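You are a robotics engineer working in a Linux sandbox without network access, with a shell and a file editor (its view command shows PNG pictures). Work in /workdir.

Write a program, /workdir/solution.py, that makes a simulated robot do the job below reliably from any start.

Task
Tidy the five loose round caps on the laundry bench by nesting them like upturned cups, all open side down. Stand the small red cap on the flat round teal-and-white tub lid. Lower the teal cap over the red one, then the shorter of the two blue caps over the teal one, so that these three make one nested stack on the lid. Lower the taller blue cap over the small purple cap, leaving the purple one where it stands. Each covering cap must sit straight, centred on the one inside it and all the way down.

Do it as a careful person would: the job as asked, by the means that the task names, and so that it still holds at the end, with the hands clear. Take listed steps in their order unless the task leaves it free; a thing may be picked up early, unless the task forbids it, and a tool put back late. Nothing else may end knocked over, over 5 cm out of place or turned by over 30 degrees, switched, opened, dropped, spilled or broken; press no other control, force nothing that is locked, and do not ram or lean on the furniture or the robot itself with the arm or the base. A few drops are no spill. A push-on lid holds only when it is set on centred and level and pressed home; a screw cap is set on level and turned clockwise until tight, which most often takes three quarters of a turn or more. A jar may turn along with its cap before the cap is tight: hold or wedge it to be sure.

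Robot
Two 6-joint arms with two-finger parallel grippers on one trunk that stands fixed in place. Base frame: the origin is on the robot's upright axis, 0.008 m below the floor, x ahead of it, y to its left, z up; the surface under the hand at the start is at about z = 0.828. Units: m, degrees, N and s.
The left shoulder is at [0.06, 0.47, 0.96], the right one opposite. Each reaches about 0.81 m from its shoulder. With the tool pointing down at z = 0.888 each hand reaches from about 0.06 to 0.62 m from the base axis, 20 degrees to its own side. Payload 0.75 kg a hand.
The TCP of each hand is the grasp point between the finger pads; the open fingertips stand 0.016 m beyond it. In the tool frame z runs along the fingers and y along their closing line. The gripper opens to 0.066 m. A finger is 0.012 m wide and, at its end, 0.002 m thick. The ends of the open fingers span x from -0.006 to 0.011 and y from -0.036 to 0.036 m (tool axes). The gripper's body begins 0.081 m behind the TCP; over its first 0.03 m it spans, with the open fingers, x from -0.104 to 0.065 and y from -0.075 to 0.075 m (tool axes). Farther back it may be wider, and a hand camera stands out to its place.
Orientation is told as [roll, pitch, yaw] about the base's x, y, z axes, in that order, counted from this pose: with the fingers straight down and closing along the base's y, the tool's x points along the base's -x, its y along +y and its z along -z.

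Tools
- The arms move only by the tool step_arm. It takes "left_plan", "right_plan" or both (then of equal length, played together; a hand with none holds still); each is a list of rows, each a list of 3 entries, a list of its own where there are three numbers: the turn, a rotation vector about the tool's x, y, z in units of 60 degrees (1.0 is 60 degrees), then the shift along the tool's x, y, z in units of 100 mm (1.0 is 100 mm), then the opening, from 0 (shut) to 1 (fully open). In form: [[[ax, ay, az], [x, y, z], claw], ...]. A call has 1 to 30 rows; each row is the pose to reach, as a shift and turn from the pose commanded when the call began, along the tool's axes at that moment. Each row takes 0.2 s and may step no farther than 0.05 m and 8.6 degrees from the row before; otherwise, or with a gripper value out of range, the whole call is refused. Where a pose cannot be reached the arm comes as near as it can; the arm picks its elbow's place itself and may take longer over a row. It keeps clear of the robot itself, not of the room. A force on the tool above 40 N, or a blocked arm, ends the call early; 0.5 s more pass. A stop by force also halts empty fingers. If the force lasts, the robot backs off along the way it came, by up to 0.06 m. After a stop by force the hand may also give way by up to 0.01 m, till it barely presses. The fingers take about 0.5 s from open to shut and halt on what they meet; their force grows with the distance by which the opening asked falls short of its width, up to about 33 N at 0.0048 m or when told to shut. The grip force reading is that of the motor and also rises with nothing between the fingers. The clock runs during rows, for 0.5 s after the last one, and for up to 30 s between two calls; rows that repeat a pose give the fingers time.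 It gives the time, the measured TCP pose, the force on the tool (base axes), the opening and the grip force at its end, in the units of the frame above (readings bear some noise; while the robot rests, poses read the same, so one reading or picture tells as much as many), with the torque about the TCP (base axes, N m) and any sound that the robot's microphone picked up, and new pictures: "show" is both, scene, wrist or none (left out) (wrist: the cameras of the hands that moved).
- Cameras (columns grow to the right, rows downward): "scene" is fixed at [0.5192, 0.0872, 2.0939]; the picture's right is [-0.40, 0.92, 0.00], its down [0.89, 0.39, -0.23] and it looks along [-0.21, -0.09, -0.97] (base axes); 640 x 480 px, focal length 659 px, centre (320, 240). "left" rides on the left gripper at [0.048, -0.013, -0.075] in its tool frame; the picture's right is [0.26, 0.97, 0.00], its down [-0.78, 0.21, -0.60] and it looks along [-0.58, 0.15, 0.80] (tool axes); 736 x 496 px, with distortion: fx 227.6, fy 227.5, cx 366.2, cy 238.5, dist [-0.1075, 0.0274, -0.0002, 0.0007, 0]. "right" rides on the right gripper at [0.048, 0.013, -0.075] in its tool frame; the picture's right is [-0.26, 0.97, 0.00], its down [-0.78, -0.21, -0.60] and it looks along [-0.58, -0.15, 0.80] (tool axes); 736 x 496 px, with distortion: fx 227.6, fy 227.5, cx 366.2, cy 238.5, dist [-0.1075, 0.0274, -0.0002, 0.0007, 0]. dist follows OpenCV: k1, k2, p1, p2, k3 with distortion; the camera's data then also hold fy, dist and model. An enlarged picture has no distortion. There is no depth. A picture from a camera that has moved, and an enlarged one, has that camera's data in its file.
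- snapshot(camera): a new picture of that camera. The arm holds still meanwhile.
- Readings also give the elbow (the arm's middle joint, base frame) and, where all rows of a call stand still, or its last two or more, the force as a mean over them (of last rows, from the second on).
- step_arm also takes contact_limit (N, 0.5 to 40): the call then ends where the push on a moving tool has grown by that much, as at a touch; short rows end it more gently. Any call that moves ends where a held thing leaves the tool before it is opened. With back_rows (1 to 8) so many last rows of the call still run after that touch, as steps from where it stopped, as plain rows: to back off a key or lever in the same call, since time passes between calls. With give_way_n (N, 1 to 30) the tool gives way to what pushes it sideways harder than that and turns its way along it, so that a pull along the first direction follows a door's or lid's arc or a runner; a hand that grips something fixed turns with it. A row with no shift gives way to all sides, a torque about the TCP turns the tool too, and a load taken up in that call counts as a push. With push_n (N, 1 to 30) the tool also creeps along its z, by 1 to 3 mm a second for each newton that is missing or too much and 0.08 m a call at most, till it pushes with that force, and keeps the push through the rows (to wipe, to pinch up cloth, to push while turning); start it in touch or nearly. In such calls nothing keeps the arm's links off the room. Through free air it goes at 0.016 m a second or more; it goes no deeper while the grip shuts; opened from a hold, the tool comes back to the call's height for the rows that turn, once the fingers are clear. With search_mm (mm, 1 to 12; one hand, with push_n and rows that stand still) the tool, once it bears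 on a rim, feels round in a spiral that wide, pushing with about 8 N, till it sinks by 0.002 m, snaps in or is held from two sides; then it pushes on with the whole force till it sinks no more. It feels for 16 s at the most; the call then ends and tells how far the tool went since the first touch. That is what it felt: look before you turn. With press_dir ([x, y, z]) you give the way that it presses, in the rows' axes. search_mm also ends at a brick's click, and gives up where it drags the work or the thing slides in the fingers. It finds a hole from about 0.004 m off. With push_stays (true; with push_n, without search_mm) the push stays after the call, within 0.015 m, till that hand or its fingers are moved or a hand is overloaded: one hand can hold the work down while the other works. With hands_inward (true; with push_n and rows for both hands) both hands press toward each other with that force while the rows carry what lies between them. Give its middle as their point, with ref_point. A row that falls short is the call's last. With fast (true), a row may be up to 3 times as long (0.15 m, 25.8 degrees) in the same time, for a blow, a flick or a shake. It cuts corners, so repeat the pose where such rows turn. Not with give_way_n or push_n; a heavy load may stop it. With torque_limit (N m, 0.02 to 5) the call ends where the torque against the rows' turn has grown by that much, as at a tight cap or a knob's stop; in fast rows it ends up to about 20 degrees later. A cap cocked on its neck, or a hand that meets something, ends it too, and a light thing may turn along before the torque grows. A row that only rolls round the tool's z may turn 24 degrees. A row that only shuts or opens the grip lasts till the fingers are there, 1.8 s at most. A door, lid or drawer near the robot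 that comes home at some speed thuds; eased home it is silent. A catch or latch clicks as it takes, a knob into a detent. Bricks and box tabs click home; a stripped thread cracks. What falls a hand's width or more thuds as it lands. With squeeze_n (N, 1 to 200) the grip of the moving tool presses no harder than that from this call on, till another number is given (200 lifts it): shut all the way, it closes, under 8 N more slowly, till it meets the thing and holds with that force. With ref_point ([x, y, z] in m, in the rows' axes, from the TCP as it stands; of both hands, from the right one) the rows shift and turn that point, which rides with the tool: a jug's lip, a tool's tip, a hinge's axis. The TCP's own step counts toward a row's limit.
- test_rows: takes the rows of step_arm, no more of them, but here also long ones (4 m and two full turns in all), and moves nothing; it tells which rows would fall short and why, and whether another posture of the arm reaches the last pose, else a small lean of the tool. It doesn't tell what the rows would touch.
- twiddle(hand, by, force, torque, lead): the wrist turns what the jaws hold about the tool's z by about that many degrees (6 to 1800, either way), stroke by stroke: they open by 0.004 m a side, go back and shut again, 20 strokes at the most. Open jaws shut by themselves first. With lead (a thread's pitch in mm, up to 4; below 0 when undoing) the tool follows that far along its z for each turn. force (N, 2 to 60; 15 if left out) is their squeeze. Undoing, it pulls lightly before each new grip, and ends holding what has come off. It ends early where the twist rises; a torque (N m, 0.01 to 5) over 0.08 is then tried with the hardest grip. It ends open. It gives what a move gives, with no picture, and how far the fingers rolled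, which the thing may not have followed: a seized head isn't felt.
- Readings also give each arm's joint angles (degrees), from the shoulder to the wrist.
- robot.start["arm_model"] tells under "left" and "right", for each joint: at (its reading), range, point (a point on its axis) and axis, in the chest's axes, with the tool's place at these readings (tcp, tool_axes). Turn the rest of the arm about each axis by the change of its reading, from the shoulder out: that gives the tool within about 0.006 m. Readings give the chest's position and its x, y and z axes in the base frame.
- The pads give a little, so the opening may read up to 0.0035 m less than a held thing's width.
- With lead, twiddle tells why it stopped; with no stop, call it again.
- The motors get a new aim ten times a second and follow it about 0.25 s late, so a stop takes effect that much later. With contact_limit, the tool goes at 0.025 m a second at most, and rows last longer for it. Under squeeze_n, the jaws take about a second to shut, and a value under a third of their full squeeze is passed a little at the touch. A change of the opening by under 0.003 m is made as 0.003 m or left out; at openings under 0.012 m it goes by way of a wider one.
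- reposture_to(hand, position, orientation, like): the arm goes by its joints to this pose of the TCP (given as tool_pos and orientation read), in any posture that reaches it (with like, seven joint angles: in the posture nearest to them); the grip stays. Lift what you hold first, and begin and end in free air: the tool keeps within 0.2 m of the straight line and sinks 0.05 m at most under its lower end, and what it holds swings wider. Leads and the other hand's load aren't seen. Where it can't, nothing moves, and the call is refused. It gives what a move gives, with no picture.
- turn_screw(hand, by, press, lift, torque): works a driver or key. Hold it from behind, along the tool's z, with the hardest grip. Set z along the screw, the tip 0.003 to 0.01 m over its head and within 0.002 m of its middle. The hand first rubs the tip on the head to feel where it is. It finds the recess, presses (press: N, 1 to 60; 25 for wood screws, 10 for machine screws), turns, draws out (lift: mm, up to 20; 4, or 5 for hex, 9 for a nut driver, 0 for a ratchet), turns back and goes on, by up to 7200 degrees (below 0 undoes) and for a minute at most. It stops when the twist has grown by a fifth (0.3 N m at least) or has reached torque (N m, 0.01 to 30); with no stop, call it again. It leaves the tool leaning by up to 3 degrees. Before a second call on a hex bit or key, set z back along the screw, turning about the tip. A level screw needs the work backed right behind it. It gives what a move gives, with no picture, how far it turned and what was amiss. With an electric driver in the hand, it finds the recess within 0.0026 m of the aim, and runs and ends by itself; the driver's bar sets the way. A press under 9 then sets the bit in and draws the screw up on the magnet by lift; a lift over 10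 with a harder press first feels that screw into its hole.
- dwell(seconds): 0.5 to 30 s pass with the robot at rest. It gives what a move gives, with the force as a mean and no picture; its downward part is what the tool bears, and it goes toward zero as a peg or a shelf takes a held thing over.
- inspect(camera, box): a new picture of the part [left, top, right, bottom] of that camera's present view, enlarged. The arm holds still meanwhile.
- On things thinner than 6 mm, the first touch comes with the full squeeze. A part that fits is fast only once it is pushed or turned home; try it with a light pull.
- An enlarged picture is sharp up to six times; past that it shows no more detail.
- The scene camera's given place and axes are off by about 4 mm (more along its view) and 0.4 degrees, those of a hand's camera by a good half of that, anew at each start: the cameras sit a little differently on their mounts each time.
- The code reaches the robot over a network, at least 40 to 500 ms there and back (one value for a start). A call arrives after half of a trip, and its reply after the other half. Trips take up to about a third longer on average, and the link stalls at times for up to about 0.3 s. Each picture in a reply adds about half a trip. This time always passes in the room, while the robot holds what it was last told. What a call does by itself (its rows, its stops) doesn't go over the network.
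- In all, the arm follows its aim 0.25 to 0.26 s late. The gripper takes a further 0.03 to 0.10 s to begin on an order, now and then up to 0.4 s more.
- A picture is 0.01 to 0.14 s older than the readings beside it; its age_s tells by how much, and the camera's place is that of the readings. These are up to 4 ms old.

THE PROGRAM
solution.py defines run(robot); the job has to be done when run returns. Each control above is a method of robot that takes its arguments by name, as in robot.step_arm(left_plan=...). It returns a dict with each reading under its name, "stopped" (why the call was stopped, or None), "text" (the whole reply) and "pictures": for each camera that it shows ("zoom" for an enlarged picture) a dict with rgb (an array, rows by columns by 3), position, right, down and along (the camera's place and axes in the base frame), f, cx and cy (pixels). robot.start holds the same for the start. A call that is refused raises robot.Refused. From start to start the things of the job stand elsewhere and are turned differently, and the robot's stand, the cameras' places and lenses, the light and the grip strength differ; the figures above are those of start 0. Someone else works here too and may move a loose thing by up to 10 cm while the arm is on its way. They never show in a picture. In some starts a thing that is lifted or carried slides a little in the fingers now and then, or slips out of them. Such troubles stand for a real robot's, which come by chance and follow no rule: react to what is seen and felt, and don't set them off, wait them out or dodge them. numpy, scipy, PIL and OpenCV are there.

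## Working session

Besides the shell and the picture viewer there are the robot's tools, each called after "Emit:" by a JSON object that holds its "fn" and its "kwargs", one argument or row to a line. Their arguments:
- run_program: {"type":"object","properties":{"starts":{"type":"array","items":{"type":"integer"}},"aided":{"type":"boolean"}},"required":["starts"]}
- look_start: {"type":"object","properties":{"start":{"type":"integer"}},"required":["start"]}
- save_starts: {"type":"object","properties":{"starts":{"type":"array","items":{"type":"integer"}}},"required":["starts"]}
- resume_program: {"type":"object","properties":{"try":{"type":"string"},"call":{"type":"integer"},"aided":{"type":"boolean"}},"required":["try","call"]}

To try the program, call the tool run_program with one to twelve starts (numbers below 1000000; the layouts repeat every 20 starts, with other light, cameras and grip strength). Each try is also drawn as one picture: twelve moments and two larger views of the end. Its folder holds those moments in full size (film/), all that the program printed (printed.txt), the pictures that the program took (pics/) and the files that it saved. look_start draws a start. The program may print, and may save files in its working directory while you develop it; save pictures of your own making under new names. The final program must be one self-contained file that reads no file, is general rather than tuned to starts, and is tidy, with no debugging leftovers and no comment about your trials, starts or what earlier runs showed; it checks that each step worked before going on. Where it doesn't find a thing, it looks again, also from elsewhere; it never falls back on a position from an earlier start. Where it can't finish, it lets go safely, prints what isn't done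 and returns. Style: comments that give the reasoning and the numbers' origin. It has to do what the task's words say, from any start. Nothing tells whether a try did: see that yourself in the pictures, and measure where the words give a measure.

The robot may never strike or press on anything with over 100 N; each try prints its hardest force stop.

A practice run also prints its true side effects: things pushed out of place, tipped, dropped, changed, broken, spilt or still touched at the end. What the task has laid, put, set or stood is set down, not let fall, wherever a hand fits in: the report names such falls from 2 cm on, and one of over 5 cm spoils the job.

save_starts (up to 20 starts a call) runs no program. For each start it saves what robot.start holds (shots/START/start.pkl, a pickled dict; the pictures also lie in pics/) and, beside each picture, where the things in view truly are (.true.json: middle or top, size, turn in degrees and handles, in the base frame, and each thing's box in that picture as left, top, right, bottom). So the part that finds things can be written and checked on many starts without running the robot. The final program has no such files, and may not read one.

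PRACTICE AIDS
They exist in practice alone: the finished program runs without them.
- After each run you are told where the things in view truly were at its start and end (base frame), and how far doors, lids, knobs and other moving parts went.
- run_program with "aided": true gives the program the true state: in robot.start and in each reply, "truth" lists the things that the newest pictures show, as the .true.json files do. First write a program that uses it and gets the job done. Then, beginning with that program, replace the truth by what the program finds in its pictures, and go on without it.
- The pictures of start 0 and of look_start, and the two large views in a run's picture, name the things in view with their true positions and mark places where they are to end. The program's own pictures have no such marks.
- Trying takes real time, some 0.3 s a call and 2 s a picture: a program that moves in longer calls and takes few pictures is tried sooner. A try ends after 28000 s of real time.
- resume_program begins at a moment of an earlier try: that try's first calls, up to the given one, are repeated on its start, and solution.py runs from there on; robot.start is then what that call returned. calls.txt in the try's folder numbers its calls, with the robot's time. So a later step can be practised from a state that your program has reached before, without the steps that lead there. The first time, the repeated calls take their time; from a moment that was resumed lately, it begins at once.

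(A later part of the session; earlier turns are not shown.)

```bash
cd /workdir && sed -n 1,700p solution.py
```

```text
"""Nest the five caps: red, teal and short blue on the tub lid, tall blue over purple.

The scene camera gives a map of the bench and checks every finished step.  The arm's
readings are off by millimetres and degrees, while the tightest pair of caps leaves
about 2 mm all round, so all fine work is steered by the hand's own camera, in which
fingers, held cap and target are measured against one another.  The hand leans
outward: that is what lets it reach the lid, and its camera then looks in under the
held cap.

After each move, and after any mishap, the hands are emptied and parked, the bench is
surveyed again, and the first step that is still open is taken up.  A cover that sits
off centre is lifted off and set again; a cap that has fallen over is stood up first.

Lengths are metres and joint angles degrees, except where a name or comment says mm.
"""
from collections import Counter, namedtuple
from functools import lru_cache
from itertools import permutations, product

import cv2
import numpy as np
from scipy.ndimage import gaussian_filter1d, uniform_filter1d
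from scipy.spatial.transform import Rotation

MM = 0.001
DEG = np.pi / 180
UP = np.array([0.0, 0.0, 1.0])
LEVEL = np.eye(3)
TOOL_DOWN = np.diag([-1.0, 1.0, -1.0])  # the tool's axes at orientation [0, 0, 0]


class Trouble(Exception):
    """A step went otherwise than planned; the bench has to be looked over afresh."""


def turn(vector):
    return Rotation.from_rotvec(vector).as_matrix()


def turn_vector(matrix):
    return Rotation.from_matrix(matrix).as_rotvec()


def turn_onto(axis, target):
    """The smallest turn that takes this axis to the target."""
    return Rotation.align_vectors([target], [axis])[0].as_matrix()


def flat(vector):
    """The horizontal length of a vector."""
    return float(np.hypot(vector[0], vector[1]))


def level_unit(vector):
    """The horizontal direction of a vector."""
    return vector * [1, 1, 0] / flat(vector)


def heading_of(vector):
    return np.arctan2(vector[1], vector[0]) / DEG


# ---------------------------------------------------------------------------- shapes

# A convex piece of a thing.  sign is 1 where the colour lies inside its outline and -1
# where it lies outside; a piece hides the pieces of its own and of higher layers.
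Part = namedtuple("Part", "points colour sign layer")
Shape = namedtuple("Shape", "radius height parts")
Pose = namedtuple("Pose", "axes foot")  # foot: the middle of the rim that it stands on


def rings(profile_mm):
    """Points on a body of revolution, from (radius, height) pairs."""
    a = np.linspace(0, 2 * np.pi, 96, endpoint=False)
    return MM * np.vstack([np.c_[r * np.cos(a), r * np.sin(a), np.full_like(a, z)]
                           for r, z in profile_mm])


def cup(foot, top, height, fillet):
    """An upturned cup with these radii at foot and top and a rounded top edge (mm)."""
    arc = np.linspace(0, np.pi / 2, 5)
    edge = zip(top - fillet * (1 - np.cos(arc)), height - fillet * (1 - np.sin(arc)))
    return rings([(foot, 0.3), *edge])


def cap_shape(colour, foot, top, height, fillet):
    return Shape(foot * MM, height * MM, [Part(cup(foot, top, height, fillet), colour, 1, 0)])


# Sizes in mm, as measured in enlarged views from above and from the side.  The lid's
# second part is its white label.
SHAPES = {
    "lid": Shape(55 * MM, 9.6 * MM, [Part(cup(54.7, 55, 9.6, 1.9), "teal", 1, 2),
                                     Part(rings([(39.6, 8.15)]), "teal", -1, 1)]),
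    "red": cap_shape("red", 17.5, 17.4, 28, 1.7),
    "teal": cap_shape("teal", 24.5, 24.4, 36, 1.7),
    "purple": cap_shape("purple", 19.7, 19.3, 24, 1.7),
    "short blue": cap_shape("blue", 28.5, 28.4, 40, 1.7),
    "tall blue": cap_shape("blue", 28, 27.3, 52, 4.1),
}
WALL = 2 * MM  # the thickness of a cap's wall
COLOURS = {"red": 0.5, "teal": 0.5, "purple": 0.2, "blue": 0.5}  # the least tint from above
STEPS = [("red", "lid"), ("teal", "red"), ("short blue", "teal"), ("tall blue", "purple")]

# Corners of the last 20 mm of a finger, in tool axes with y counted from its tip's
# inner edge, as the hand camera shows them at different openings.
FINGERTIP = MM * np.array([(8.5, 0, 16), (-1.5, 0, 16), (8.5, 2.3, 16), (-1.5, 2.3, 16),
                           (11.6, 2.1, -4), (-8.9, 2.1, -4), (11.6, 14, -4), (-8.9, 14, -4)])
FINGER = np.vstack([FINGERTIP, MM * np.array([(x, y, -45) for x in (-24, 32) for y in (6, 38)])])
# The underside of the gripper's body (81 mm behind the TCP, 75 mm to either side), of
# its motor, which stands out to x = -104 mm, and of the camera, out to x = 65 mm.
GRIPPER = MM * np.array([*product((-35, 35), range(-75, 76, 25), (-81, -111)),
                         *product((-70, -104), (-28, 0, 28), (-81, -111)),
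                         *product((65,), (-25, 0, 25), (-75, -95))])
PINCH = MM * np.array([2, 0, 6])  # the middle of the pads, 10 mm behind their tips
OPEN = 66 * MM


def fingers(points, opening):
    """These points of a finger on both fingers, in tool axes."""
    return [(points + [0, opening / 2, 0]) * [1, side, 1] for side in (1, -1)]


def hand(opening):
    """The lower corners of the whole hand, in tool axes."""
    return np.vstack([GRIPPER, *fingers(FINGER, opening)])


def placed(points, pose):
    return points @ pose.axes.T + pose.foot


def body(name, pose):
    """Points all over the outside of a thing at this pose."""
    return placed(SHAPES[name].parts[0].points, pose)


def tipped(name, middle, tilt, heading):
    """The pose of a cap with its middle here and its closed end tilted toward a heading."""
    axes = turn(tilt * DEG * np.array([-np.sin(heading * DEG), np.cos(heading * DEG), 0]))
    return Pose(axes, middle - axes[:, 2] * SHAPES[name].height / 2)


def on_side(name, spot, heading):
    """The pose of a cap that lies on its side on this spot."""
    return tipped(name, spot + UP * SHAPES[name].radius, 90, heading)


def lies(pose):
    return pose.axes[2, 2] < 0.5


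# ---------------------------------------------------------------------------- seeing

# Middle and half width of each hue, in degrees in the plane of log colour ratios, which
# does not change with brightness.
HUES = {"red": (-3, 20), "teal": (172, 26), "blue": (222, 24), "purple": (282, 38),
        "wood": (42, 20)}
# How far an edge is sought from the expected outline in the passes of a fit.
WIDE = MM * np.array([7, 7, 5, 4, 3, 2.4, 2, 1.2, 1.2])
NARROW = MM * np.array([2.4, 2.4, 2, 1.2, 1.2])
# The share of its outline that has to be matched for a thing to count as seen.  Glossy
# walls mirror the bench, so even a perfect fit may lack nearly half of it.
SEEN = 0.42
SURE = 0.72  # a fit with this share is right; no other start is tried after it
# How far off (x, y, z) and how tilted a hand's camera expects to see a thing: at an arm's
# first look, at its first look after a longer way, and after a short step.  A known
# height is held tightly, as the edges of a half hidden cap can all err the same way.
UNALIGNED = MM * np.array([20, 20, 20]), 4 * DEG
ALIGNED = MM * np.array([20, 20, 0.2]), 1 * DEG
TRACKED = MM * np.array([1, 1, 0.5]), 0.2 * DEG


def camera_pose(picture):
    axes = np.c_[picture["right"], picture["down"], picture["along"]]
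    return Pose(Rotation.from_matrix(axes).as_matrix(), np.array(picture["position"], float))


class View:
    """A picture with its camera.  A ray is a point of the undistorted picture at f = 1."""

    def __init__(self, picture, camera=None):
        self.axes, self.position = camera or camera_pose(picture)
        self.f = picture["f"]
        self.centre = np.array([picture["cx"], picture["cy"]]) - 0.5
        self.dist = (0, 0) if picture.get("dist") is None else picture["dist"][:2]
        rgb = cv2.GaussianBlur(picture["rgb"].astype(np.float32), (0, 0), 0.8) + 6
        self.size = np.array(rgb.shape[1::-1])
        self.root = np.sqrt(rgb)  # evens out the grain between light and shade
        r, g, b = cv2.split(np.log(rgb))
        self.chroma, self.hue = cv2.cartToPolar(r - (g + b) / 2, 0.866 * (g - b),
                                                angleInDegrees=True)
        self.tints = {}

    def tint(self, colour):
        """How much each pixel has of this colour, from 0 to 1."""
        if colour not in self.tints:
            if colour == "dark":
                level = 2 * np.log(self.root).mean(2)
                tint = np.clip((np.percentile(level, 70) - level - 0.2) / 0.5, 0, 1)
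            else:
                # A colour cast gives grey a chroma up to 0.12; the plastics have about 0.6.
                middle, half = HUES[colour]
                off = np.abs((self.hue - middle + 180) % 360 - 180)
                tint = (np.clip((half - off) / 8 + 0.5, 0, 1)
                        * np.clip((self.chroma - 0.12) / 0.5, 0, 1))
            self.tints[colour] = tint.astype(np.float32)
        return self.tints[colour]

    def rays(self, points):
        """The rays to these points, and the points' depths."""
        local = (np.atleast_2d(points) - self.position) @ self.axes
        depth = np.maximum(local[:, 2], MM)
        return local[:, :2] / depth[:, None], depth

    def pixels(self, rays):
        r2 = (rays ** 2).sum(-1, keepdims=True)
        return rays * (1 + self.dist[0] * r2 + self.dist[1] * r2 ** 2) * self.f + self.centre

    def shows(self, rays):
        at = self.pixels(rays)
        return ((at > 1) & (at < self.size - 2)).all(-1)

    def sample(self, image, rays):
        at = self.pixels(rays).astype(np.float32)
        return cv2.remap(image, at[..., 0], at[..., 1], cv2.INTER_LINEAR,
                         borderMode=cv2.BORDER_REPLICATE)

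    def hull(self, points):
        """Those points of a convex body that lie on its outline, in order."""
        points = points[self.rays(points)[1] > 8 * MM]
        if len(points) < 3:
            return points[:0]
        rays = (1000 * self.rays(points)[0]).astype(np.float32)
        return points[cv2.convexHull(rays, returnPoints=False)[:, 0]]

    def outline(self, hull):
        """A point every 0.8 mm round a hull, with the outward normals in the picture."""
        loop = np.vstack([hull, hull[:1]])
        run = np.r_[0, np.cumsum(np.linalg.norm(np.diff(loop, axis=0), axis=1))]
        at = np.arange(0, run[-1], 0.8 * MM)
        points = np.stack([np.interp(at, run, c) for c in loop.T], 1)
        rays = self.rays(points)[0]
        normals = (np.roll(rays, -1, 0) - np.roll(rays, 1, 0))[:, ::-1] * [1, -1]
        return points, normals / (np.linalg.norm(normals, axis=1, keepdims=True) + 1e-12)

    def covered(self, hull, points, margin):
        """Which points appear inside this hull or within the margin of it."""
        if not len(hull):
            return np.zeros(len(points), bool)
        polygon = (1000 * self.rays(hull)[0]).astype(np.float32)
        rays, depth = self.rays(points)
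        inside = [cv2.pointPolygonTest(polygon, ray, True) for ray in (1000 * rays).tolist()]
        return np.array(inside) / 1000 * depth > -margin

    def box(self, points, margin):
        """The part of the picture to enlarge so that it holds these points."""
        rays, depth = self.rays(points)
        at = np.clip(self.pixels(rays), 0, self.size)
        span = np.ptp(at, axis=0) + 2 * margin * self.f / np.median(depth)
        size = self.size * np.clip((span / self.size).max(), 1 / 6, 0.7)
        corner = np.clip((at.min(0) + at.max(0) - size) / 2, 0, self.size - size)
        return [int(v) for v in (*corner, *(corner + size))]


def match(view, shape, foot, within, screens=(), taken=()):
    """Slide a standing thing over its level to where its colour fills its outline best.

    The view has to be free of distortion.  Screens are bodies that may hide part of the
    thing; taken are feet to keep away from.  Gives the new foot and the contrast there:
    1 for full colour inside and none around, 0 for no difference.
    """
    points = shape.parts[0].points
    rise = UP * shape.height / 2
    start, depth = view.rays(foot + rise)
    scale = min(1.0, depth[0] / view.f / MM)  # 1 mm a pixel is fine enough here

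    def polygon(solid):
        return np.int32(np.round(view.pixels(view.rays(view.hull(solid))[0]) * scale))

    tint = cv2.resize(view.tint(shape.parts[0].colour), None, fx=scale, fy=scale,
                      interpolation=cv2.INTER_AREA)
    unknown = 0.3 if screens else 0.0  # the tint granted to what is out of a hand's sight
    for screen in screens:
        if len(view.hull(screen)):
            cv2.fillPoly(tint, [polygon(screen)], unknown)
    for _ in range(3):
        if not all(len(view.hull(part.points + foot)) for part in shape.parts):
            return foot, 0.0
        corners = np.clip(polygon(points + foot), -50, np.array(tint.shape[::-1]) + 50)
        origin = corners.min(0) - 5
        w, h = corners.max(0) - origin + 6
        # The wall counts half as much as the top, as it may only mirror the bench.
        areas = [(points, 0.5), (points[points[:, 2] > rise[2]], 1)]
        inside = np.zeros((h, w), np.float32)
        for area, weight in areas + [(part.points, 0) for part in shape.parts[1:]]:
            cv2.fillPoly(inside, [np.int32(polygon(area + foot) - origin)], weight)
        around = cv2.dilate(inside, np.ones((9, 9))) * (inside == 0)
        template = inside / max(inside.sum(), 1) - around / max(around.sum(), 1)
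        padded = cv2.copyMakeBorder(tint, h, h, w, w, cv2.BORDER_CONSTANT, value=unknown)
        score = cv2.matchTemplate(padded, template, cv2.TM_CCORR)
        shifts = np.dstack(np.indices(score.shape)[::-1]) - (w, h) - origin
        rays = view.rays(foot + rise)[0] + shifts / scale / view.f
        score[np.linalg.norm(rays - start, axis=2) * depth > within] = 0
        for other in taken:
            apart = np.linalg.norm(rays - view.rays(other + rise)[0], axis=2) * depth
            score[apart < 1.5 * shape.radius] = 0
        best = np.unravel_index(score.argmax(), score.shape)
        ray = view.axes @ np.r_[rays[best], 1]
        if score[best] <= 0 or ray[2] > -0.1:
            return foot, 0.0
        foot = view.position + ray * (foot + rise - view.position)[2] / ray[2] - rise
    return foot, score[best]


def find_edges(view, part, points, normals, reach):
    """Along each normal, the sharpest step near which the part's colour ends.

    Gives the rays to these steps, whether they stand out, and whether colour ends there.
    """
    rays, depth = view.rays(points)
    step = 0.5 * np.median(depth) / view.f
    band = max(int(1.3 * MM / step), 5) | 1
    half = int(reach / step) + 2 + 4 * band
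    offsets = np.arange(-half, half + 1) * step * part.sign
    lines = rays[:, None] + normals[:, None] * (offsets / depth[:, None])[..., None]
    tint = uniform_filter1d(view.sample(view.tint(part.colour), lines), band, axis=1)
    # At a grazing angle the plastic is a mirror and loses its colour short of its edge.
    # So colour finds the edge from afar, but close by, sharpness counts for more.
< truncated lines 330-396 >
...d @ miss + stiffness @ x)
    close = np.abs(misses(view, edges, poses_at(x))) < 0.4 * MM
    return x, min(close.sum(), 2.5 * sum(tried)) / max(len(tried), 20)


def best_fit(fits):
    """The best of these (pose, share) pairs, or the first that is sure."""
    best = (None, -1.0)
    for result in fits:
        best = max(best, result, key=lambda result: result[1])
        if best[1] > SURE:
            break
    return best


def fit_thing(view, name, pose, shift, tilt, reaches, screens=()):
    """The pose of one thing, expected within shift (x, y, z) and tilt of this one."""
    parts = SHAPES[name].parts

    def poses_at(x):
        return [Pose(pose.axes @ turn([x[3], x[4], 0]), pose.foot + x[:3])] * len(parts)

    x, share = fit(view, parts, poses_at, [*shift, tilt, tilt], reaches, screens)
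    return poses_at(x)[0], share


def fit_any_way(view, name, pose, screens):
    """The pose of a thing that looks to be about at this one, but may lean any way."""
    middle = placed(UP * SHAPES[name].height / 2, pose)
    ways = [(0, 0), *product((18, 40), range(0, 360, 60)), *product((90,), range(0, 180, 30))]
    return best_fit(fit_thing(view, name, tipped(name, middle, *way), [20 * MM] * 3, 15 * DEG,
                              WIDE, screens) for way in ways)


def hollow(view, name, pose):
    """Whether a standing cap shows its inside, which is about half as bright as its rim.

    A closed top is at least as bright as its edge.
    """
    radius, height, _ = SHAPES[name]
    circles = [rings([(r / MM, height / MM)]) for r in (radius / 2, radius - WALL / 2)]
    rays = np.array([view.rays(placed(circle, pose))[0] for circle in circles])
    middle, rim = np.median(view.sample(view.root, rays).max(2) ** 2, axis=1)
    return middle < 0.8 * rim


def fit_held(view, name, pose, jaws, reaches):
    """The pose of a cap between jaws that close along this line.

    The thin wall of the tall cap gives by 3 % there, which would pass for 3 mm of depth.
    """
    def pose_at(x):
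        return Pose(pose.axes @ turn([x[3], x[4], 0]), pose.foot + x[:3])

    def squashed(x):
        axes, foot = pose_at(x)
        return [Pose(axes - x[5] * np.outer(jaws, jaws) @ axes, foot)]

    x, share = fit(view, SHAPES[name].parts, squashed, [5 * MM] * 3 + [5 * DEG] * 2 + [0.01],
                   np.r_[reaches, NARROW[2:]])
    return pose_at(x), share


def fit_stack(view, name, lid, offset, screens):
    """The lid's pose and the offset from its foot of the cap that stands on it."""
    cap_parts, lid_parts = SHAPES[name].parts, SHAPES["lid"].parts

    def poses_at(x):
        below = Pose(lid.axes @ turn([x[3], x[4], 0]), lid.foot + x[:3])
        above = Pose(below.axes, placed(offset + [x[5], x[6], 0], below))
        return [above] * len(cap_parts) + [below] * len(lid_parts)

    shift, tilt = TRACKED
    spread = [*shift, tilt, tilt, 0.5 * MM, 0.5 * MM]
    x, share = fit(view, cap_parts + lid_parts, poses_at, spread, NARROW, screens)
    # That share is mostly the lid's.  A cap in its place has nine tenths of its edge tinted.
    tinted = visible_edges(view, cap_parts, poses_at(x), screens, NARROW[-1])[1]
    strayed = len(tinted) > 40 and np.mean(tinted) < 0.65
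    return poses_at(x)[-1], offset + [x[5], x[6], 0], 0.0 if strayed else share


# ---------------------------------------------------------------------------- moving

JOINTS = [0, 1, 3, 4, 5, 6]  # the third of the seven listed joints is fixed
# How far each joint's command has to lead it to keep it turning upward and downward in
# its reading (friction and sag).  The shoulder's lead grows with its load and is given
# per metre of reach.  These are typical values; each arm refines its own as it moves.
LEAD = {1: np.array([0.09, -0.4, 0.0, 0.15, 0.0, 0.2]),
        -1: np.array([-0.1, -3.7, -0.7, -0.1, -0.25, -0.2])}
LEAD_RANGE = np.array([0.15, 1.5, 0.5, 0.2, 0.3, 0.2])
STILL = np.array([0.02, 0.05, 0.05, 0.3, 0.1, 0.3])  # a joint asked for less is left alone
FAST, SLOW = 18 * MM, 2.5 * MM  # the way made in a row of 0.2 s
SQUEEZE = 8  # N: many times a cap's weight, yet little enough to leave it round


class Arm:
    """One arm with its camera.

    tool is the TCP's place as read, with its axes corrected by bend, the tilt that the
    camera sees against the bench.  shift leads from the map to the places as read.
    """

    def __init__(self, robot, side):
        self.robot, self.side = robot, side
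        model = robot.start["arm_model"][side]
        chest = np.array(robot.start["chest position"])
        self.rest = np.array(model["at"])[JOINTS]
        self.limits = np.array(model["range"])[JOINTS]
        self.pivots = np.array(model["point"])[JOINTS] + chest
        axes = np.array(model["axis"])[JOINTS]
        self.joint_axes = axes / np.linalg.norm(axes, axis=1, keepdims=True)
        self.rest_tool = Pose(Rotation.from_matrix(np.transpose(model["tool_axes"])).as_matrix(),
                              model["tcp"] + chest)
        self.shoulder = self.pivots[1]
        # Straight ahead of the shoulder the hand is out of the scene camera's and the
        # other arm's way.
        self.home = np.array([0.33, self.shoulder[1], 1.06])
        self.lead = {way: lead.copy() for way, lead in LEAD.items()}
        self.bend, self.shift = LEVEL, np.zeros(3)
        self.aligned_at = None  # the joint angles at which those two were found
        self.parked = self.calibrated = False
        self.claw = 1.0
        self.read(robot.start)
        self.command = self.joints
        camera = camera_pose(robot.start["pictures"][side])
        self.mount = Pose(self.reading.axes.T @ camera.axes,
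                          (camera.foot - self.reading.foot) @ self.reading.axes)
        self.lens = View(robot.start["pictures"][side], self.mount)  # in tool axes

    @property
    def tool(self):
        return Pose(self.reading.axes @ self.bend, self.reading.foot)

    @property
    def aligned(self):
        """Whether bend and shift hold: with the wrist turned far, they are 10 mm off again."""
        return self.aligned_at is not None and np.abs(self.joints - self.aligned_at)[3:].max() < 45

    def read(self, reply):
        turned = Rotation.from_euler("xyz", reply[self.side + "_orientation"], degrees=True)
        place = np.array(reply[self.side + "_tool_pos"])
        self.reading = Pose(turned.as_matrix() @ TOOL_DOWN, place)
        self.opening = reply[self.side + "_opening"]
        # The joints are told to 0.1 degrees, 1 mm at the hand; the pose is finer.
        coarse = np.array(reply[self.side + "_joint angles"])[JOINTS]
        fine = self.solve(self.reading, coarse)
        self.joints = coarse if fine is None else fine

    def forward(self, joints):
        """The tool's pose as it would be read at these joint angles, and the Jacobian."""
        link = Pose(LEVEL, np.zeros(3))
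        axes, pivots = [], []
        for axis, pivot, angle in zip(self.joint_axes, self.pivots, (joints - self.rest) * DEG):
            axes.append(link.axes @ axis)
            pivots.append(placed(pivot, link))
            turned = link.axes @ turn(axis * angle)
            link = Pose(turned, pivots[-1] - turned @ pivot)
        tool = Pose(link.axes @ self.rest_tool.axes, placed(self.rest_tool.foot, link))
        return tool, np.hstack([np.cross(axes, tool.foot - np.array(pivots)), axes]).T

    def solve(self, pose, joints):
        """The joint angles near these at which the tool reads this pose, or None."""
        for _ in range(60):
            now, jacobian = self.forward(joints)
            error = np.r_[pose.foot - now.foot, turn_vector(pose.axes @ now.axes.T)]
            if np.abs(error).max() < 1e-6:
                inside = (joints > self.limits[:, 0]) & (joints < self.limits[:, 1])
                return joints if inside.all() else None
            step = np.linalg.solve(jacobian.T @ jacobian + 1e-6 * np.eye(6), jacobian.T @ error)
            joints = joints + step / DEG * min(1, 0.3 / np.abs(step).max())
        return None

    def bearing(self, place):
        return heading_of(place - self.shoulder)

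    def leaning(self, place, lean, swing=0):
        """Tool axes with level jaws, the fingers leaning away from the shoulder (degrees)."""
        angles = [-lean, self.bearing(place) + swing]
        return Rotation.from_euler("yz", angles, degrees=True).as_matrix() @ TOOL_DOWN

    def ease(self, pose):
        """1 where elbow and wrist are well bent in this pose, falling to 0 as one straightens.

        With the elbow bent by a mere 35 degrees, the joints' friction reads as a 40 N push
        and stops the arm.  A nearly straight wrist spins its forearm for every small turn,
        so the wrist's joints also need room to their stops.
        """
        axes, place = pose
        waist = self.bearing(place) * self.joint_axes[0, 2]
        joints = self.solve(Pose(axes @ self.bend.T, place), np.array([waist, 20, 90, 0, 40, 0]))
        if joints is None:
            return 0.0
        to_stops = np.abs(self.limits - joints[:, None])[3:].min()
        return min(joints[2] / 52, joints[4] / 21, to_stops / 40, 1.0)

    def check(self, reply):
        """Take a reply's readings.  After a stop, the command is where the arm has got to."""
        self.read(reply)
        if reply["stopped"]:
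            self.command = self.joints
            raise Trouble(f"the {self.side} arm {reply['stopped']}")

    def park(self):
        """Go home by an absolute order, after which the commanded pose is known exactly."""
        self.check(self.robot.reposture_to(hand=self.side, position=self.home.tolist(),
                                           orientation=[0, 0, 0],
                                           like=np.insert(self.rest, 2, 0).tolist()))
        exact = self.solve(Pose(TOOL_DOWN, self.home), self.joints)
        self.command = self.joints if exact is None else exact
        self.parked = True

    def step(self, rows, **options):
        self.check(self.robot.step_arm(**{self.side + "_plan": rows}, **options))

    def send(self, commands):
        """Command these joint angles one after another, as rows of tool poses."""
        self.parked = False
        for first in range(0, len(commands), 30):
            batch = commands[first:first + 30]
            start = self.forward(self.command)[0]
            poses = [self.forward(command)[0] for command in batch]
            self.step([[(turn_vector(start.axes.T @ pose.axes) / (60 * DEG)).tolist(),
                        ((pose.foot - start.foot) @ start.axes / 0.1).tolist(), self.claw]
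                       for pose in poses])
            self.command = batch[-1]

    def path(self, place, twist, pace):
        """The joint angles, a row apart, on a straight way to this place; None if it has gaps."""
        start, joints = self.reading, [self.joints]
        count = int(max(3, np.linalg.norm(place - start.foot) / pace + 1,
                        np.linalg.norm(twist) / (4 * DEG) + 1))
        for part in np.arange(1, count + 1) / count:
            part = (part + np.sin(part * np.pi / 2)) / 2  # eases into the end
            at = start.foot + (place - start.foot) * part
            joints.append(self.solve(Pose(turn(twist * part) @ start.axes, at), joints[-1]))
            if joints[-1] is None:
                return None
        return joints

    def move(self, pose, pace=SLOW):
        """Take the TCP straight to a pose, leading each joint by its friction.

        Without the lead, the shoulder's dead band alone is worth 30 mm of height.
        """
        twist = turn_vector(pose.axes @ self.tool.axes.T)
        path = self.path(pose.foot, twist, pace)
        if not path and np.linalg.norm(twist) > 90 * DEG:  # the wrist's stop is in the way
            path = self.path(pose.foot, twist * (1 - 2 * np.pi / np.linalg.norm(twist)), pace)
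        if not path:
            raise Trouble(f"the {self.side} arm cannot reach {np.round(pose.foot, 3).tolist()}")
        lead, commands = self.command - self.joints, []
        for joints, ahead in zip(path, path[1:]):
            ways = np.sign(ahead - joints) * (np.abs(ahead - joints) > STILL / (len(path) - 1))
            scale = np.array([1, flat(self.forward(ahead)[0].foot - self.shoulder), 1, 1, 1, 1])
            needed = np.select([ways == way for way in self.lead],
                               [value * scale for value in self.lead.values()], lead)
            if np.abs(needed - lead).max() > 0.4:  # take up the slack before going on
                commands.append(joints + 0.8 * needed + 0.2 * lead)
            lead = needed
            commands.append(ahead + lead)
        self.send(commands + commands[-1:])
        if self.calibrated:  # before the first parking, the command is not truly known
            self.refine_lead((self.command - self.joints) / scale, ways, self.joints - path[0])

    def refine_lead(self, shown, ways, turned):
        """Learn from the lead that the joints show after being sent these ways."""
        for way, value in self.lead.items():
            telling = (ways == way) & (turned * way > 0.15)
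            likely = np.clip(shown, LEAD[way] - LEAD_RANGE, LEAD[way] + LEAD_RANGE)
            value[telling] += 0.3 * (likely - value)[telling]
        if ways[1] < 0:  # nothing but friction holds back a lifting shoulder, so all lag counts
            self.lead[-1][1] += 0.5 * (shown[1] - self.lead[-1][1])

    def settle(self, pose, pace=SLOW, within=0.6 * MM):
        """Move, and touch up: every move ends some 0.7 mm astray, 1 mm in height."""
        for _ in range(5):
            self.move(pose, pace)
            error = pose.foot - self.reading.foot
            if flat(error) < within and abs(error[2]) < 2 * within:
                break

    def touch_down(self, pose):
        """Go down to this pose, or 12 mm beyond, in 3 mm steps till something bears the load.

        The soft arm then stays behind its aim, at a push too light for the force reading.
        """
        for rise in np.arange(self.tool.foot[2] - pose.foot[2] - 3 * MM, -12 * MM, -3 * MM):
            self.move(Pose(pose.axes, pose.foot + UP * rise))
            if self.tool.foot[2] > pose.foot[2] + rise + 3 * MM:
                break

    def grip(self, claw):
        self.claw = claw
        self.step([[[0, 0, 0], [0, 0, 0], claw]] * 4, squeeze_n=SQUEEZE)

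    def enlarge(self, points_in_tool, margin):
        box = self.lens.box(points_in_tool, margin)
        return self.robot.inspect(camera=self.side, box=box)["pictures"]["zoom"]

    def look(self, points, margin):
        """An enlarged view of these points."""
        picture = self.enlarge((points - self.tool.foot) @ self.tool.axes, margin)
        # The arm may have crept on since the last reply; the picture tells where it is now.
        camera = camera_pose(picture)
        axes = camera.axes @ self.mount.axes.T
```

```bash
cd /workdir && sed -n 700,1100p solution.py
```

```text
        axes = camera.axes @ self.mount.axes.T
        self.reading = Pose(axes, camera.foot - axes @ self.mount.foot)
        joints = self.solve(self.reading, self.joints)
        self.joints = self.joints if joints is None else joints
        return View(picture, Pose(self.tool.axes @ self.lens.axes,
                                  placed(self.lens.position, self.tool)))

    def finger_screens(self):
        return [placed(finger, self.tool) for finger in fingers(FINGER, self.opening)]

    def find_camera(self):
        """Find from the open fingertips where the camera truly sits on its mount."""
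        parts = [Part(tip, "dark", 1, 0) for tip in fingers(FINGERTIP, self.opening)]
        inward = np.array([0, -np.sign(self.home[1]), 0])
        for aside in (0.0, 0.08, 0.16):  # in case something dark lies behind a fingertip
            if aside:
                self.move(Pose(TOOL_DOWN, self.home + aside * inward), FAST)
            picture = self.enlarge(np.vstack([part.points for part in parts]), 5 * MM)
            offset, share = fit(View(picture, self.mount), parts,
                                lambda x: [Pose(LEVEL, x)] * 2, [10 * MM] * 3, WIDE)
            if share > SEEN:  # else the given place has to do, which is good to about 3 mm
                self.lens.position = self.mount.foot - offset
                break
        self.calibrated = True
        if not self.parked:
            self.park()


# ---------------------------------------------------------------------------- the job

# The middle of the stretch of bench that the hands reach, and its radius; the height is
# only a first guess, which the lid's size in the picture replaces.
BENCH_MIDDLE, BENCH_RADIUS = np.array([0.40, 0.0, 0.82]), 0.45
CLEAR = 11 * MM  # the room left when passing over or beside things
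FREE_AIR = 120 * MM  # the TCP's height over the bench when it travels empty
# Degrees between the fingers and a cap's axis.  Under 16 hides the target, and over 56
# brings the camera too low.  A cap on its side can be taken with the hand either way round.
LEANS = range(16, 57, 4)
SIDE_LEANS = [way * lean for way in (1, -1) for lean in (38, 48, 56, 75, 95, 115, 130)]
SWINGS = sorted(range(-96, 97, 12), key=abs)  # degrees round the cap from the arm's bearing
WORKABLE = 0.78  # the least merit of a plan: an elbow bent by 41 degrees, a wrist by 16
CENTRED = 2.1 * MM  # a cover farther than this from its inner cap's axis is set again
ON_LID = 8 * MM  # the same for the red cap: the stack then stays on the flat label
ROUNDS = 20  # four moves do the job; the rest is for putting mishaps right

Plan = namedtuple("Plan", "goal arm lean")


class Job:
    def __init__(self, robot):
        self.robot = robot
        self.arms = [Arm(robot, "left"), Arm(robot, "right")]
        self.bench = BENCH_MIDDLE[2]
        self.scene = None  # the view of the whole bench at the last survey
        self.at = {}  # the map: each thing's foot where it was last seen or put
        self.askew = {}  # the axes of any cap that does not stand flat
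        self.seen = set()  # the things that are in sight
        self.by_hand = set()  # those of them whose place only a hand's camera has told
        self.upturned = set()  # caps that stand open side up; the map has them as standing
        self.laid = {}  # where the closed end points of a cap that the hand laid on its side
        self.held = None  # the name of the cap in the hand
        self.hold = None  # its pose in tool axes
        self.heeded = 0  # the pixels of the scene whose change has been looked into
        self.tried = Counter()  # how often each cap was gone for, by arm and lean

    # ---- the map

    def pose(self, name, shift=0.0):
        return Pose(self.askew.get(name, LEVEL), self.at[name] + shift)

    def note(self, cap, pose):
        """Enter a cap's pose.  Under 6 degrees, a tilt is the camera's and not the cap's."""
        self.askew.pop(cap, None)
        self.at[cap] = self.standing(pose.foot)
        if pose.axes[2, 2] < np.cos(6 * DEG):
            self.askew[cap], self.at[cap] = turn_onto(UP, pose.axes[:, 2]), pose.foot

    def fallen(self, cap):
        return cap in self.upturned or lies(self.pose(cap))

    def on_lid(self, foot):
        return "lid" in self.at and flat(foot - self.at["lid"]) < SHAPES["lid"].radius

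    def standing(self, foot):
        """A cap's foot at the height of what it would stand on there."""
        return np.r_[foot[:2], self.bench + SHAPES["lid"].height * self.on_lid(foot)]

    def seat(self, base):
        """The pose of a cap that is seated on or over this thing."""
        return Pose(LEVEL, self.standing(self.at[base]))

    def outermost(self, name):
        """The thing itself if in sight, else the wider cap that hides it, else None."""
        if name in self.seen:
            return name
        return next((cap for cap, _ in STEPS if cap in self.seen and name in self.at
                     and SHAPES[cap].radius > SHAPES[name].radius + WALL
                     and flat(self.at[cap] - self.at[name]) < SHAPES[cap].radius + 5 * MM), None)

    def done(self, cap, base):
        straight = cap not in self.askew and cap not in self.upturned
        if not (straight and self.outermost(cap) and self.outermost(base)):
            return False
        off = flat(self.at[cap] - self.at[base])
        return off < ON_LID if base == "lid" else off < CENTRED and base not in self.seen

    def undone(self):
        return [step for step in STEPS if not self.done(*step)]

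    def room(self, points, but):
        """The least distance from these points of the map to the things on the bench."""
        gaps = [np.inf]
        for name in set(self.at) - set(but):
            outline = body(name, self.pose(name))
            middle = outline.mean(0)
            aside = np.hypot(*(points - middle).T[:2]) - np.hypot(*(outline - middle).T[:2]).max()
            gaps.append(np.maximum(aside, points[:, 2] - outline[:, 2].max()).min())
        return min(gaps)

    def note_lid(self, foot):
        """Enter the lid's place; what stands on it has gone along."""
        moved = foot - self.at.setdefault("lid", foot)
        for name in [name for name, at in self.at.items() if self.on_lid(at)]:
            self.at[name] = self.at[name] + moved
        self.seen.add("lid")

    # ---- the scene camera

    def overview(self):
        return View(self.robot.snapshot(camera="scene")["pictures"]["scene"])

    def likely_feet(self, name, count, taken=()):
        """Where the scene's colours suggest a thing, the likeliest place first."""
        taken = list(taken)
        for _ in range(count):
            foot, contrast = match(self.scene, SHAPES[name], np.r_[BENCH_MIDDLE[:2], self.bench],
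                                   BENCH_RADIUS, taken=taken)
            if contrast < 0.1:  # a top that glares white still has more, from its edge
                return
            taken.append(foot)
            yield foot

    def close_up(self, foot):
        box = self.scene.box(foot + 20 * MM * UP, 68 * MM)
        return View(self.robot.inspect(camera="scene", box=box)["pictures"]["zoom"])

    def survey_lid(self):
        for foot in self.likely_feet("lid", 3):
            pose, share = fit_thing(self.close_up(foot), "lid", Pose(LEVEL, foot),
                                    [30 * MM] * 3, 0.01 * DEG, WIDE)
            if share > SEEN:
                if not self.at:  # one bench height is kept, so that surveys compare
                    self.bench = pose.foot[2]
                sight = pose.foot - self.scene.position
                self.note_lid(pose.foot + sight * (self.bench - pose.foot[2]) / sight[2])
                return

    def fit_standing(self, view, name, foot):
        """A cap near this foot.  The lid's teal ring can draw the colour match aside."""
        feet = [match(view, SHAPES[name], self.standing(foot), 15 * MM)[0]]
        if name in self.at and flat(self.at[name] - foot) < 30 * MM:
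            feet.append(self.standing(self.at[name]))
        return best_fit(fit_thing(view, name, Pose(LEVEL, start), [10 * MM, 10 * MM, 0.01 * MM],
                                  0.01 * DEG, reaches)
                        for reaches in (NARROW, WIDE) for start in feet)

    def fit_lying(self, view, name, foot):
        """A cap on its side near this foot.

        The outline does not tell its ends apart.  One that toppled off the lid most likely
        points away from it; a wrong guess shows once the cap has been stood on end.
        """
        starts = [on_side(name, self.standing(foot), heading) for heading in range(0, 180, 30)]
        pose, share = best_fit(fit_thing(view, name, start, [10 * MM, 10 * MM, 0.01 * MM],
                                         10 * DEG, WIDE) for start in starts)
        axis, spot = pose.axes[:, 2], self.standing(placed(UP * SHAPES[name].height / 2, pose))
        if axis @ self.laid.get(name, spot - self.at.get("lid", BENCH_MIDDLE)) < 0:
            axis = -axis
        # Being free to turn, this outline finds up to half its length on a standing cap.
        return on_side(name, spot, heading_of(axis)), share * (share > 0.52 and abs(axis[2]) < 0.5)

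    def survey_caps(self, names):
        """Find the caps of one colour."""
        spots = []
        for foot in self.likely_feet(names[0], len(names) + 1):
            view = self.close_up(foot)
            fits = {name: best_fit(fit_one(view, name, foot)
                                   for fit_one in (self.fit_standing, self.fit_lying))
                    for name in names}
            if max(share for _, share in fits.values()) > SEEN:
                spots.append((view, fits))
            if len(spots) == len(names):
                break
        # From straight above, one blue cap passes for the other, so they are judged together.
        order = max(permutations(names, len(spots)),
                    key=lambda order: sum(fits[name][1] for name, (_, fits) in zip(order, spots)))
        for name, (view, fits) in zip(order, spots):
            self.note(name, fits[name][0])
            self.seen.add(name)
            if name not in self.askew and hollow(view, name, self.pose(name)):
                self.upturned.add(name)

    def survey(self):
        """Bring the map up to date, with both arms parked."""
        self.scene = self.overview()
        was_done = [step for step in STEPS if self.done(*step)]
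        self.seen, self.by_hand, self.upturned = set(), set(), set()
        self.survey_lid()
        if "lid" not in self.seen:
            self.seek("lid")
        for colour in COLOURS:
            self.survey_caps([name for name in SHAPES if colour in name])
        for cap, base in reversed(STEPS[1:]):
            if base not in self.seen and base in self.at and self.outermost(cap):
                # A hidden cap is within the play that its cover leaves, or has been pushed there.
                off = self.at[base] - self.at[cap]
                play = SHAPES[cap].radius - WALL - SHAPES[base].radius
                if flat(off) > play and (flat(off) < SHAPES[cap].radius or (cap, base) in was_done):
                    self.at[base] = self.at[cap] + level_unit(off) * play
        for name in ("short blue", "teal", "red", "tall blue", "purple"):  # covers first
            if not self.outermost(name):
                self.seek(name)

    def check_unmoved(self, arm):
        """Colour where the survey saw none, beside a known thing, may be that thing moved."""
        now = self.overview()
        known = [body(name, self.pose(name)) for name in self.at]
        if self.held:
            known.append(body(self.held, self.held_pose(arm)) - arm.shift)
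        bare = np.ones(now.hue.shape, np.uint8)
        for points in known:
            cv2.fillPoly(bare, [np.int32(now.pixels(now.rays(now.hull(points))[0]))], 0)
        aside = cv2.distanceTransform(bare, cv2.DIST_L2, 3) * now.rays(BENCH_MIDDLE)[1] / now.f
        new = np.any([now.tint(colour) - self.scene.tint(colour) > least
                      for colour, least in COLOURS.items()], axis=0)
        new &= (aside > 5 * MM) & (aside < 0.1) & (self.heeded == 0)
        if cv2.erode(np.uint8(new), np.ones((5, 5))).any():  # 8 mm, half the lid's ring
            self.heeded |= cv2.dilate(np.uint8(new), np.ones((5, 5)))
            raise Trouble("something on the bench has been moved")

    # ---- the hand camera

    def held_pose(self, arm):
        return Pose(arm.tool.axes @ self.hold.axes, placed(self.hold.foot, arm.tool))

    def note_hold(self, arm, pose):
        self.hold = Pose(arm.tool.axes.T @ pose.axes, (pose.foot - arm.tool.foot) @ arm.tool.axes)

    def align(self, arm, name, pose):
        """Correct the arm's bend and shift, so that a thing seen at this pose fits the map."""
        undo, tool = turn_onto(pose.axes[:, 2], self.pose(name).axes[:, 2]), arm.tool
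        arm.bend = arm.reading.axes.T @ undo @ tool.axes
        arm.shift = tool.foot + undo @ (pose.foot - tool.foot) - self.at[name]
        if name not in self.by_hand:  # else the map has only echoed the hand's own errors
            arm.aligned_at = arm.joints
        for other in self.arms:  # most of the shift is the scene camera's, and so is shared
            if other.aligned_at is None:
                other.shift = arm.shift

    def locate(self, arm, view, name, fresh, screens, upon=()):
        """The pose, as read, of a thing that should be where the map has it, and its share.

        fresh: the hand has come some way, so the thing is sought, not merely tracked.
        upon: bodies that stand on it and hide parts of it, counted from its foot.
        """
        axes, expected = self.pose(name, arm.shift)

        def best_of(feet, spread, reaches):
            return best_fit(fit_thing(view, name, Pose(axes, foot), *spread, reaches,
                                      screens + [points + foot for points in upon])
                            for foot in feet)

        if not fresh:
            return best_of([expected], TRACKED, NARROW)
        spread, rises = (ALIGNED, [0]) if arm.aligned else (UNALIGNED, [0, 12, -12, 24])
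        tip = (axes[:, 2] - UP) * SHAPES[name].height / 2  # colour finds the middle
        guesses = [expected + tip + UP * rise * MM for rise in rises]
        feet = [match(view, SHAPES[name], guess, 35 * MM, screens)[0] - tip for guess in guesses]
        pose, share = best_of([expected, *feet], spread, WIDE)
        if share < SEEN:  # from close by, perspective can mislead the colour match
            return best_of(expected + rings([(12, 0), (24, 0)])[::8], spread, WIDE)
        return pose, share

    def seek(self, name):
        """Look for a thing that the scene camera misses with the hands' cameras."""
        colour = SHAPES[name].parts[0].colour
        alike = [self.at[other] for other in self.seen if colour in other and name != "lid"]
        lookouts = [np.r_[BENCH_MIDDLE[0], y, self.bench] for y in (0.15, -0.15)]
        for spot in [*self.likely_feet(name, 1, alike), *lookouts]:
            arm = min(self.arms, key=lambda arm: flat(spot - arm.shoulder))
            # With the fingers straight down, the camera looks 36 degrees outward.
            reach = np.clip(flat(spot - arm.shoulder) - 0.04, 0.3, 0.52)
            place = arm.shoulder + level_unit(spot - arm.shoulder) * reach
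            place[2] = self.bench + 0.14
            arm.settle(Pose(arm.leaning(spot, 0), place), FAST, 5 * MM)
            spot, screens = spot + arm.shift, arm.finger_screens()
            foot, contrast = match(arm.look(spot, 0.2), SHAPES[name], spot, 0.2, screens,
                                   [other + arm.shift for other in alike])
            share = 0
            if contrast > 0.1:
                view = arm.look(body(name, Pose(LEVEL, foot)), 25 * MM)
                pose, share = fit_any_way(view, name, Pose(LEVEL, foot), screens)
            self.withdraw(arm)
            if share > SEEN:
                break
        else:
            return
        foot = pose.foot - arm.shift
        if name == "lid":
            self.note_lid(np.r_[foot[:2], self.bench])
            return
        self.note(name, Pose(pose.axes if self.tilted(arm, LEVEL, pose) else LEVEL, foot))
        self.seen.add(name)
        self.by_hand.add(name)
        if not self.fallen(name) and hollow(view, name, pose):
            self.upturned.add(name)

    @staticmethod
    def tilted(arm, axes, pose):
        """Whether a pose as seen is tilted against these axes by more than the arm may be."""
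        return pose.axes[:, 2] @ axes[:, 2] < np.cos((6 if arm.aligned else 10) * DEG)

    def watch_cap(self, arm, cap, fresh=False):
        """Look at the cap that is to be picked up."""
        view = arm.look(body(cap, self.pose(cap, arm.shift)), (25 if fresh else 8) * MM)
        screens = arm.finger_screens()
        pose, share = self.locate(arm, view, cap, fresh, screens)
        if fresh and share < SURE and not lies(pose):
            leaning, more = fit_any_way(view, cap, pose, screens)
            if more > share + 0.2:  # being free to turn gains up to 0.17 by chance
                pose, share = leaning, more
        if share < SEEN:
            raise Trouble(f"the {cap} cap is not where it was")
        if fresh and (cap in self.by_hand or self.tilted(arm, self.pose(cap).axes, pose)):
            self.note(cap, Pose(pose.axes, pose.foot - arm.shift))
            self.by_hand.add(cap)
        self.align(arm, cap, pose)

    def watch_held(self, arm, view=None):
        """Measure anew how the cap sits in the fingers, as it may have slid or swung."""
        view = view or arm.look(body(self.held, self.held_pose(arm)), 15 * MM)
        last, jaws, pinch = self.held_pose(arm), arm.tool.axes[:, 1], placed(PINCH, arm.tool)
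        starts = [Pose(swung @ last.axes, pinch + swung @ (last.foot - pinch) - UP * slid * MM)
                  for swung in (turn(jaws * angle * DEG) for angle in (0, 15, -15))
                  for slid in (0, 7, 14)]
        pose, share = best_fit(fit_held(view, self.held, start, jaws, reaches) for start, reaches
                               in [(last, NARROW)] + [(start, WIDE) for start in starts])
        if share < SEEN or not self.grips(arm, self.held):
            raise Trouble(f"the {self.held} cap is not seen between the fingers")
        self.note_hold(arm, pose)

    def watch_base(self, arm, base, fresh=False):
        """Look at the held cap and what it is to go on; gives the seat for its foot, as read."""
        below = "lid" if self.on_lid(self.at[base]) else base
        offset = self.at[base] - self.at[below]
        wanted = [body(name, self.pose(name, arm.shift)) for name in (base, below)]
        view = arm.look(np.vstack([*wanted, body(self.held, self.held_pose(arm))]),
                        (25 if fresh else 8) * MM)
        self.watch_held(arm, view)
        screens = arm.finger_screens() + [body(self.held, self.held_pose(arm))]
        upon = [body(base, Pose(LEVEL, offset))] if base != below else []
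        pose, share = self.locate(arm, view, below, fresh, screens, upon)
        if upon and share > SEEN:
            pose, offset, share = fit_stack(view, base, pose, offset, screens)
        if share > SEEN:
            self.at[base] = self.at[below] + offset
            self.align(arm, below, pose)
        elif fresh or below == "lid":  # else it has just gone out of sight under its cover
            raise Trouble(f"the {base} one is not where it was")
        return self.seat(base).foot + arm.shift

    # ---- planning

    @staticmethod
    def grasp(arm, cap, pose, lean, swing, rise=0.0):
        """The tool's pose for taking a cap at this pose, or so far above that.

        Lean and swing count from the cap's own axis.  The pads take a cap just under its
        rounded top edge, the tips clear of the bench.
        """
        axes = pose.axes @ arm.leaning(pose.foot, lean, swing)
        pinch = placed(UP * (SHAPES[cap].height * 0.7 - MM), pose)
        between_jaws = UP - axes[:, 1] * axes[2, 1]
        return Pose(axes, pinch + between_jaws * rise - axes @ PINCH)

    def best_swing(self, arm, cap, pose, lean):
        """The merit of the best swing for the hand round a cap at this pose, and that swing.

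        The merit is 1 with the arm at ease, room for the open hand and no needless swing.
        """
        beneath = [name for name, foot in self.at.items()
                   if flat(foot - pose.foot) < SHAPES[name].radius - 5 * MM]
        costs = {swing: np.sqrt(abs(swing)) / 60 for swing in SWINGS}
        if lies(pose):  # only one swing keeps the jaws level
            costs = {heading_of(pose.axes[:, 2]) - arm.bearing(pose.foot) + 180 * (lean < 0): 0}
        best = (0.0, 0)
        for swing, cost in costs.items():
            if best[0] >= 1 - cost:
                break
            axes, place = self.grasp(arm, cap, pose, lean, swing)
            points = placed(hand(OPEN), Pose(axes, place))
```

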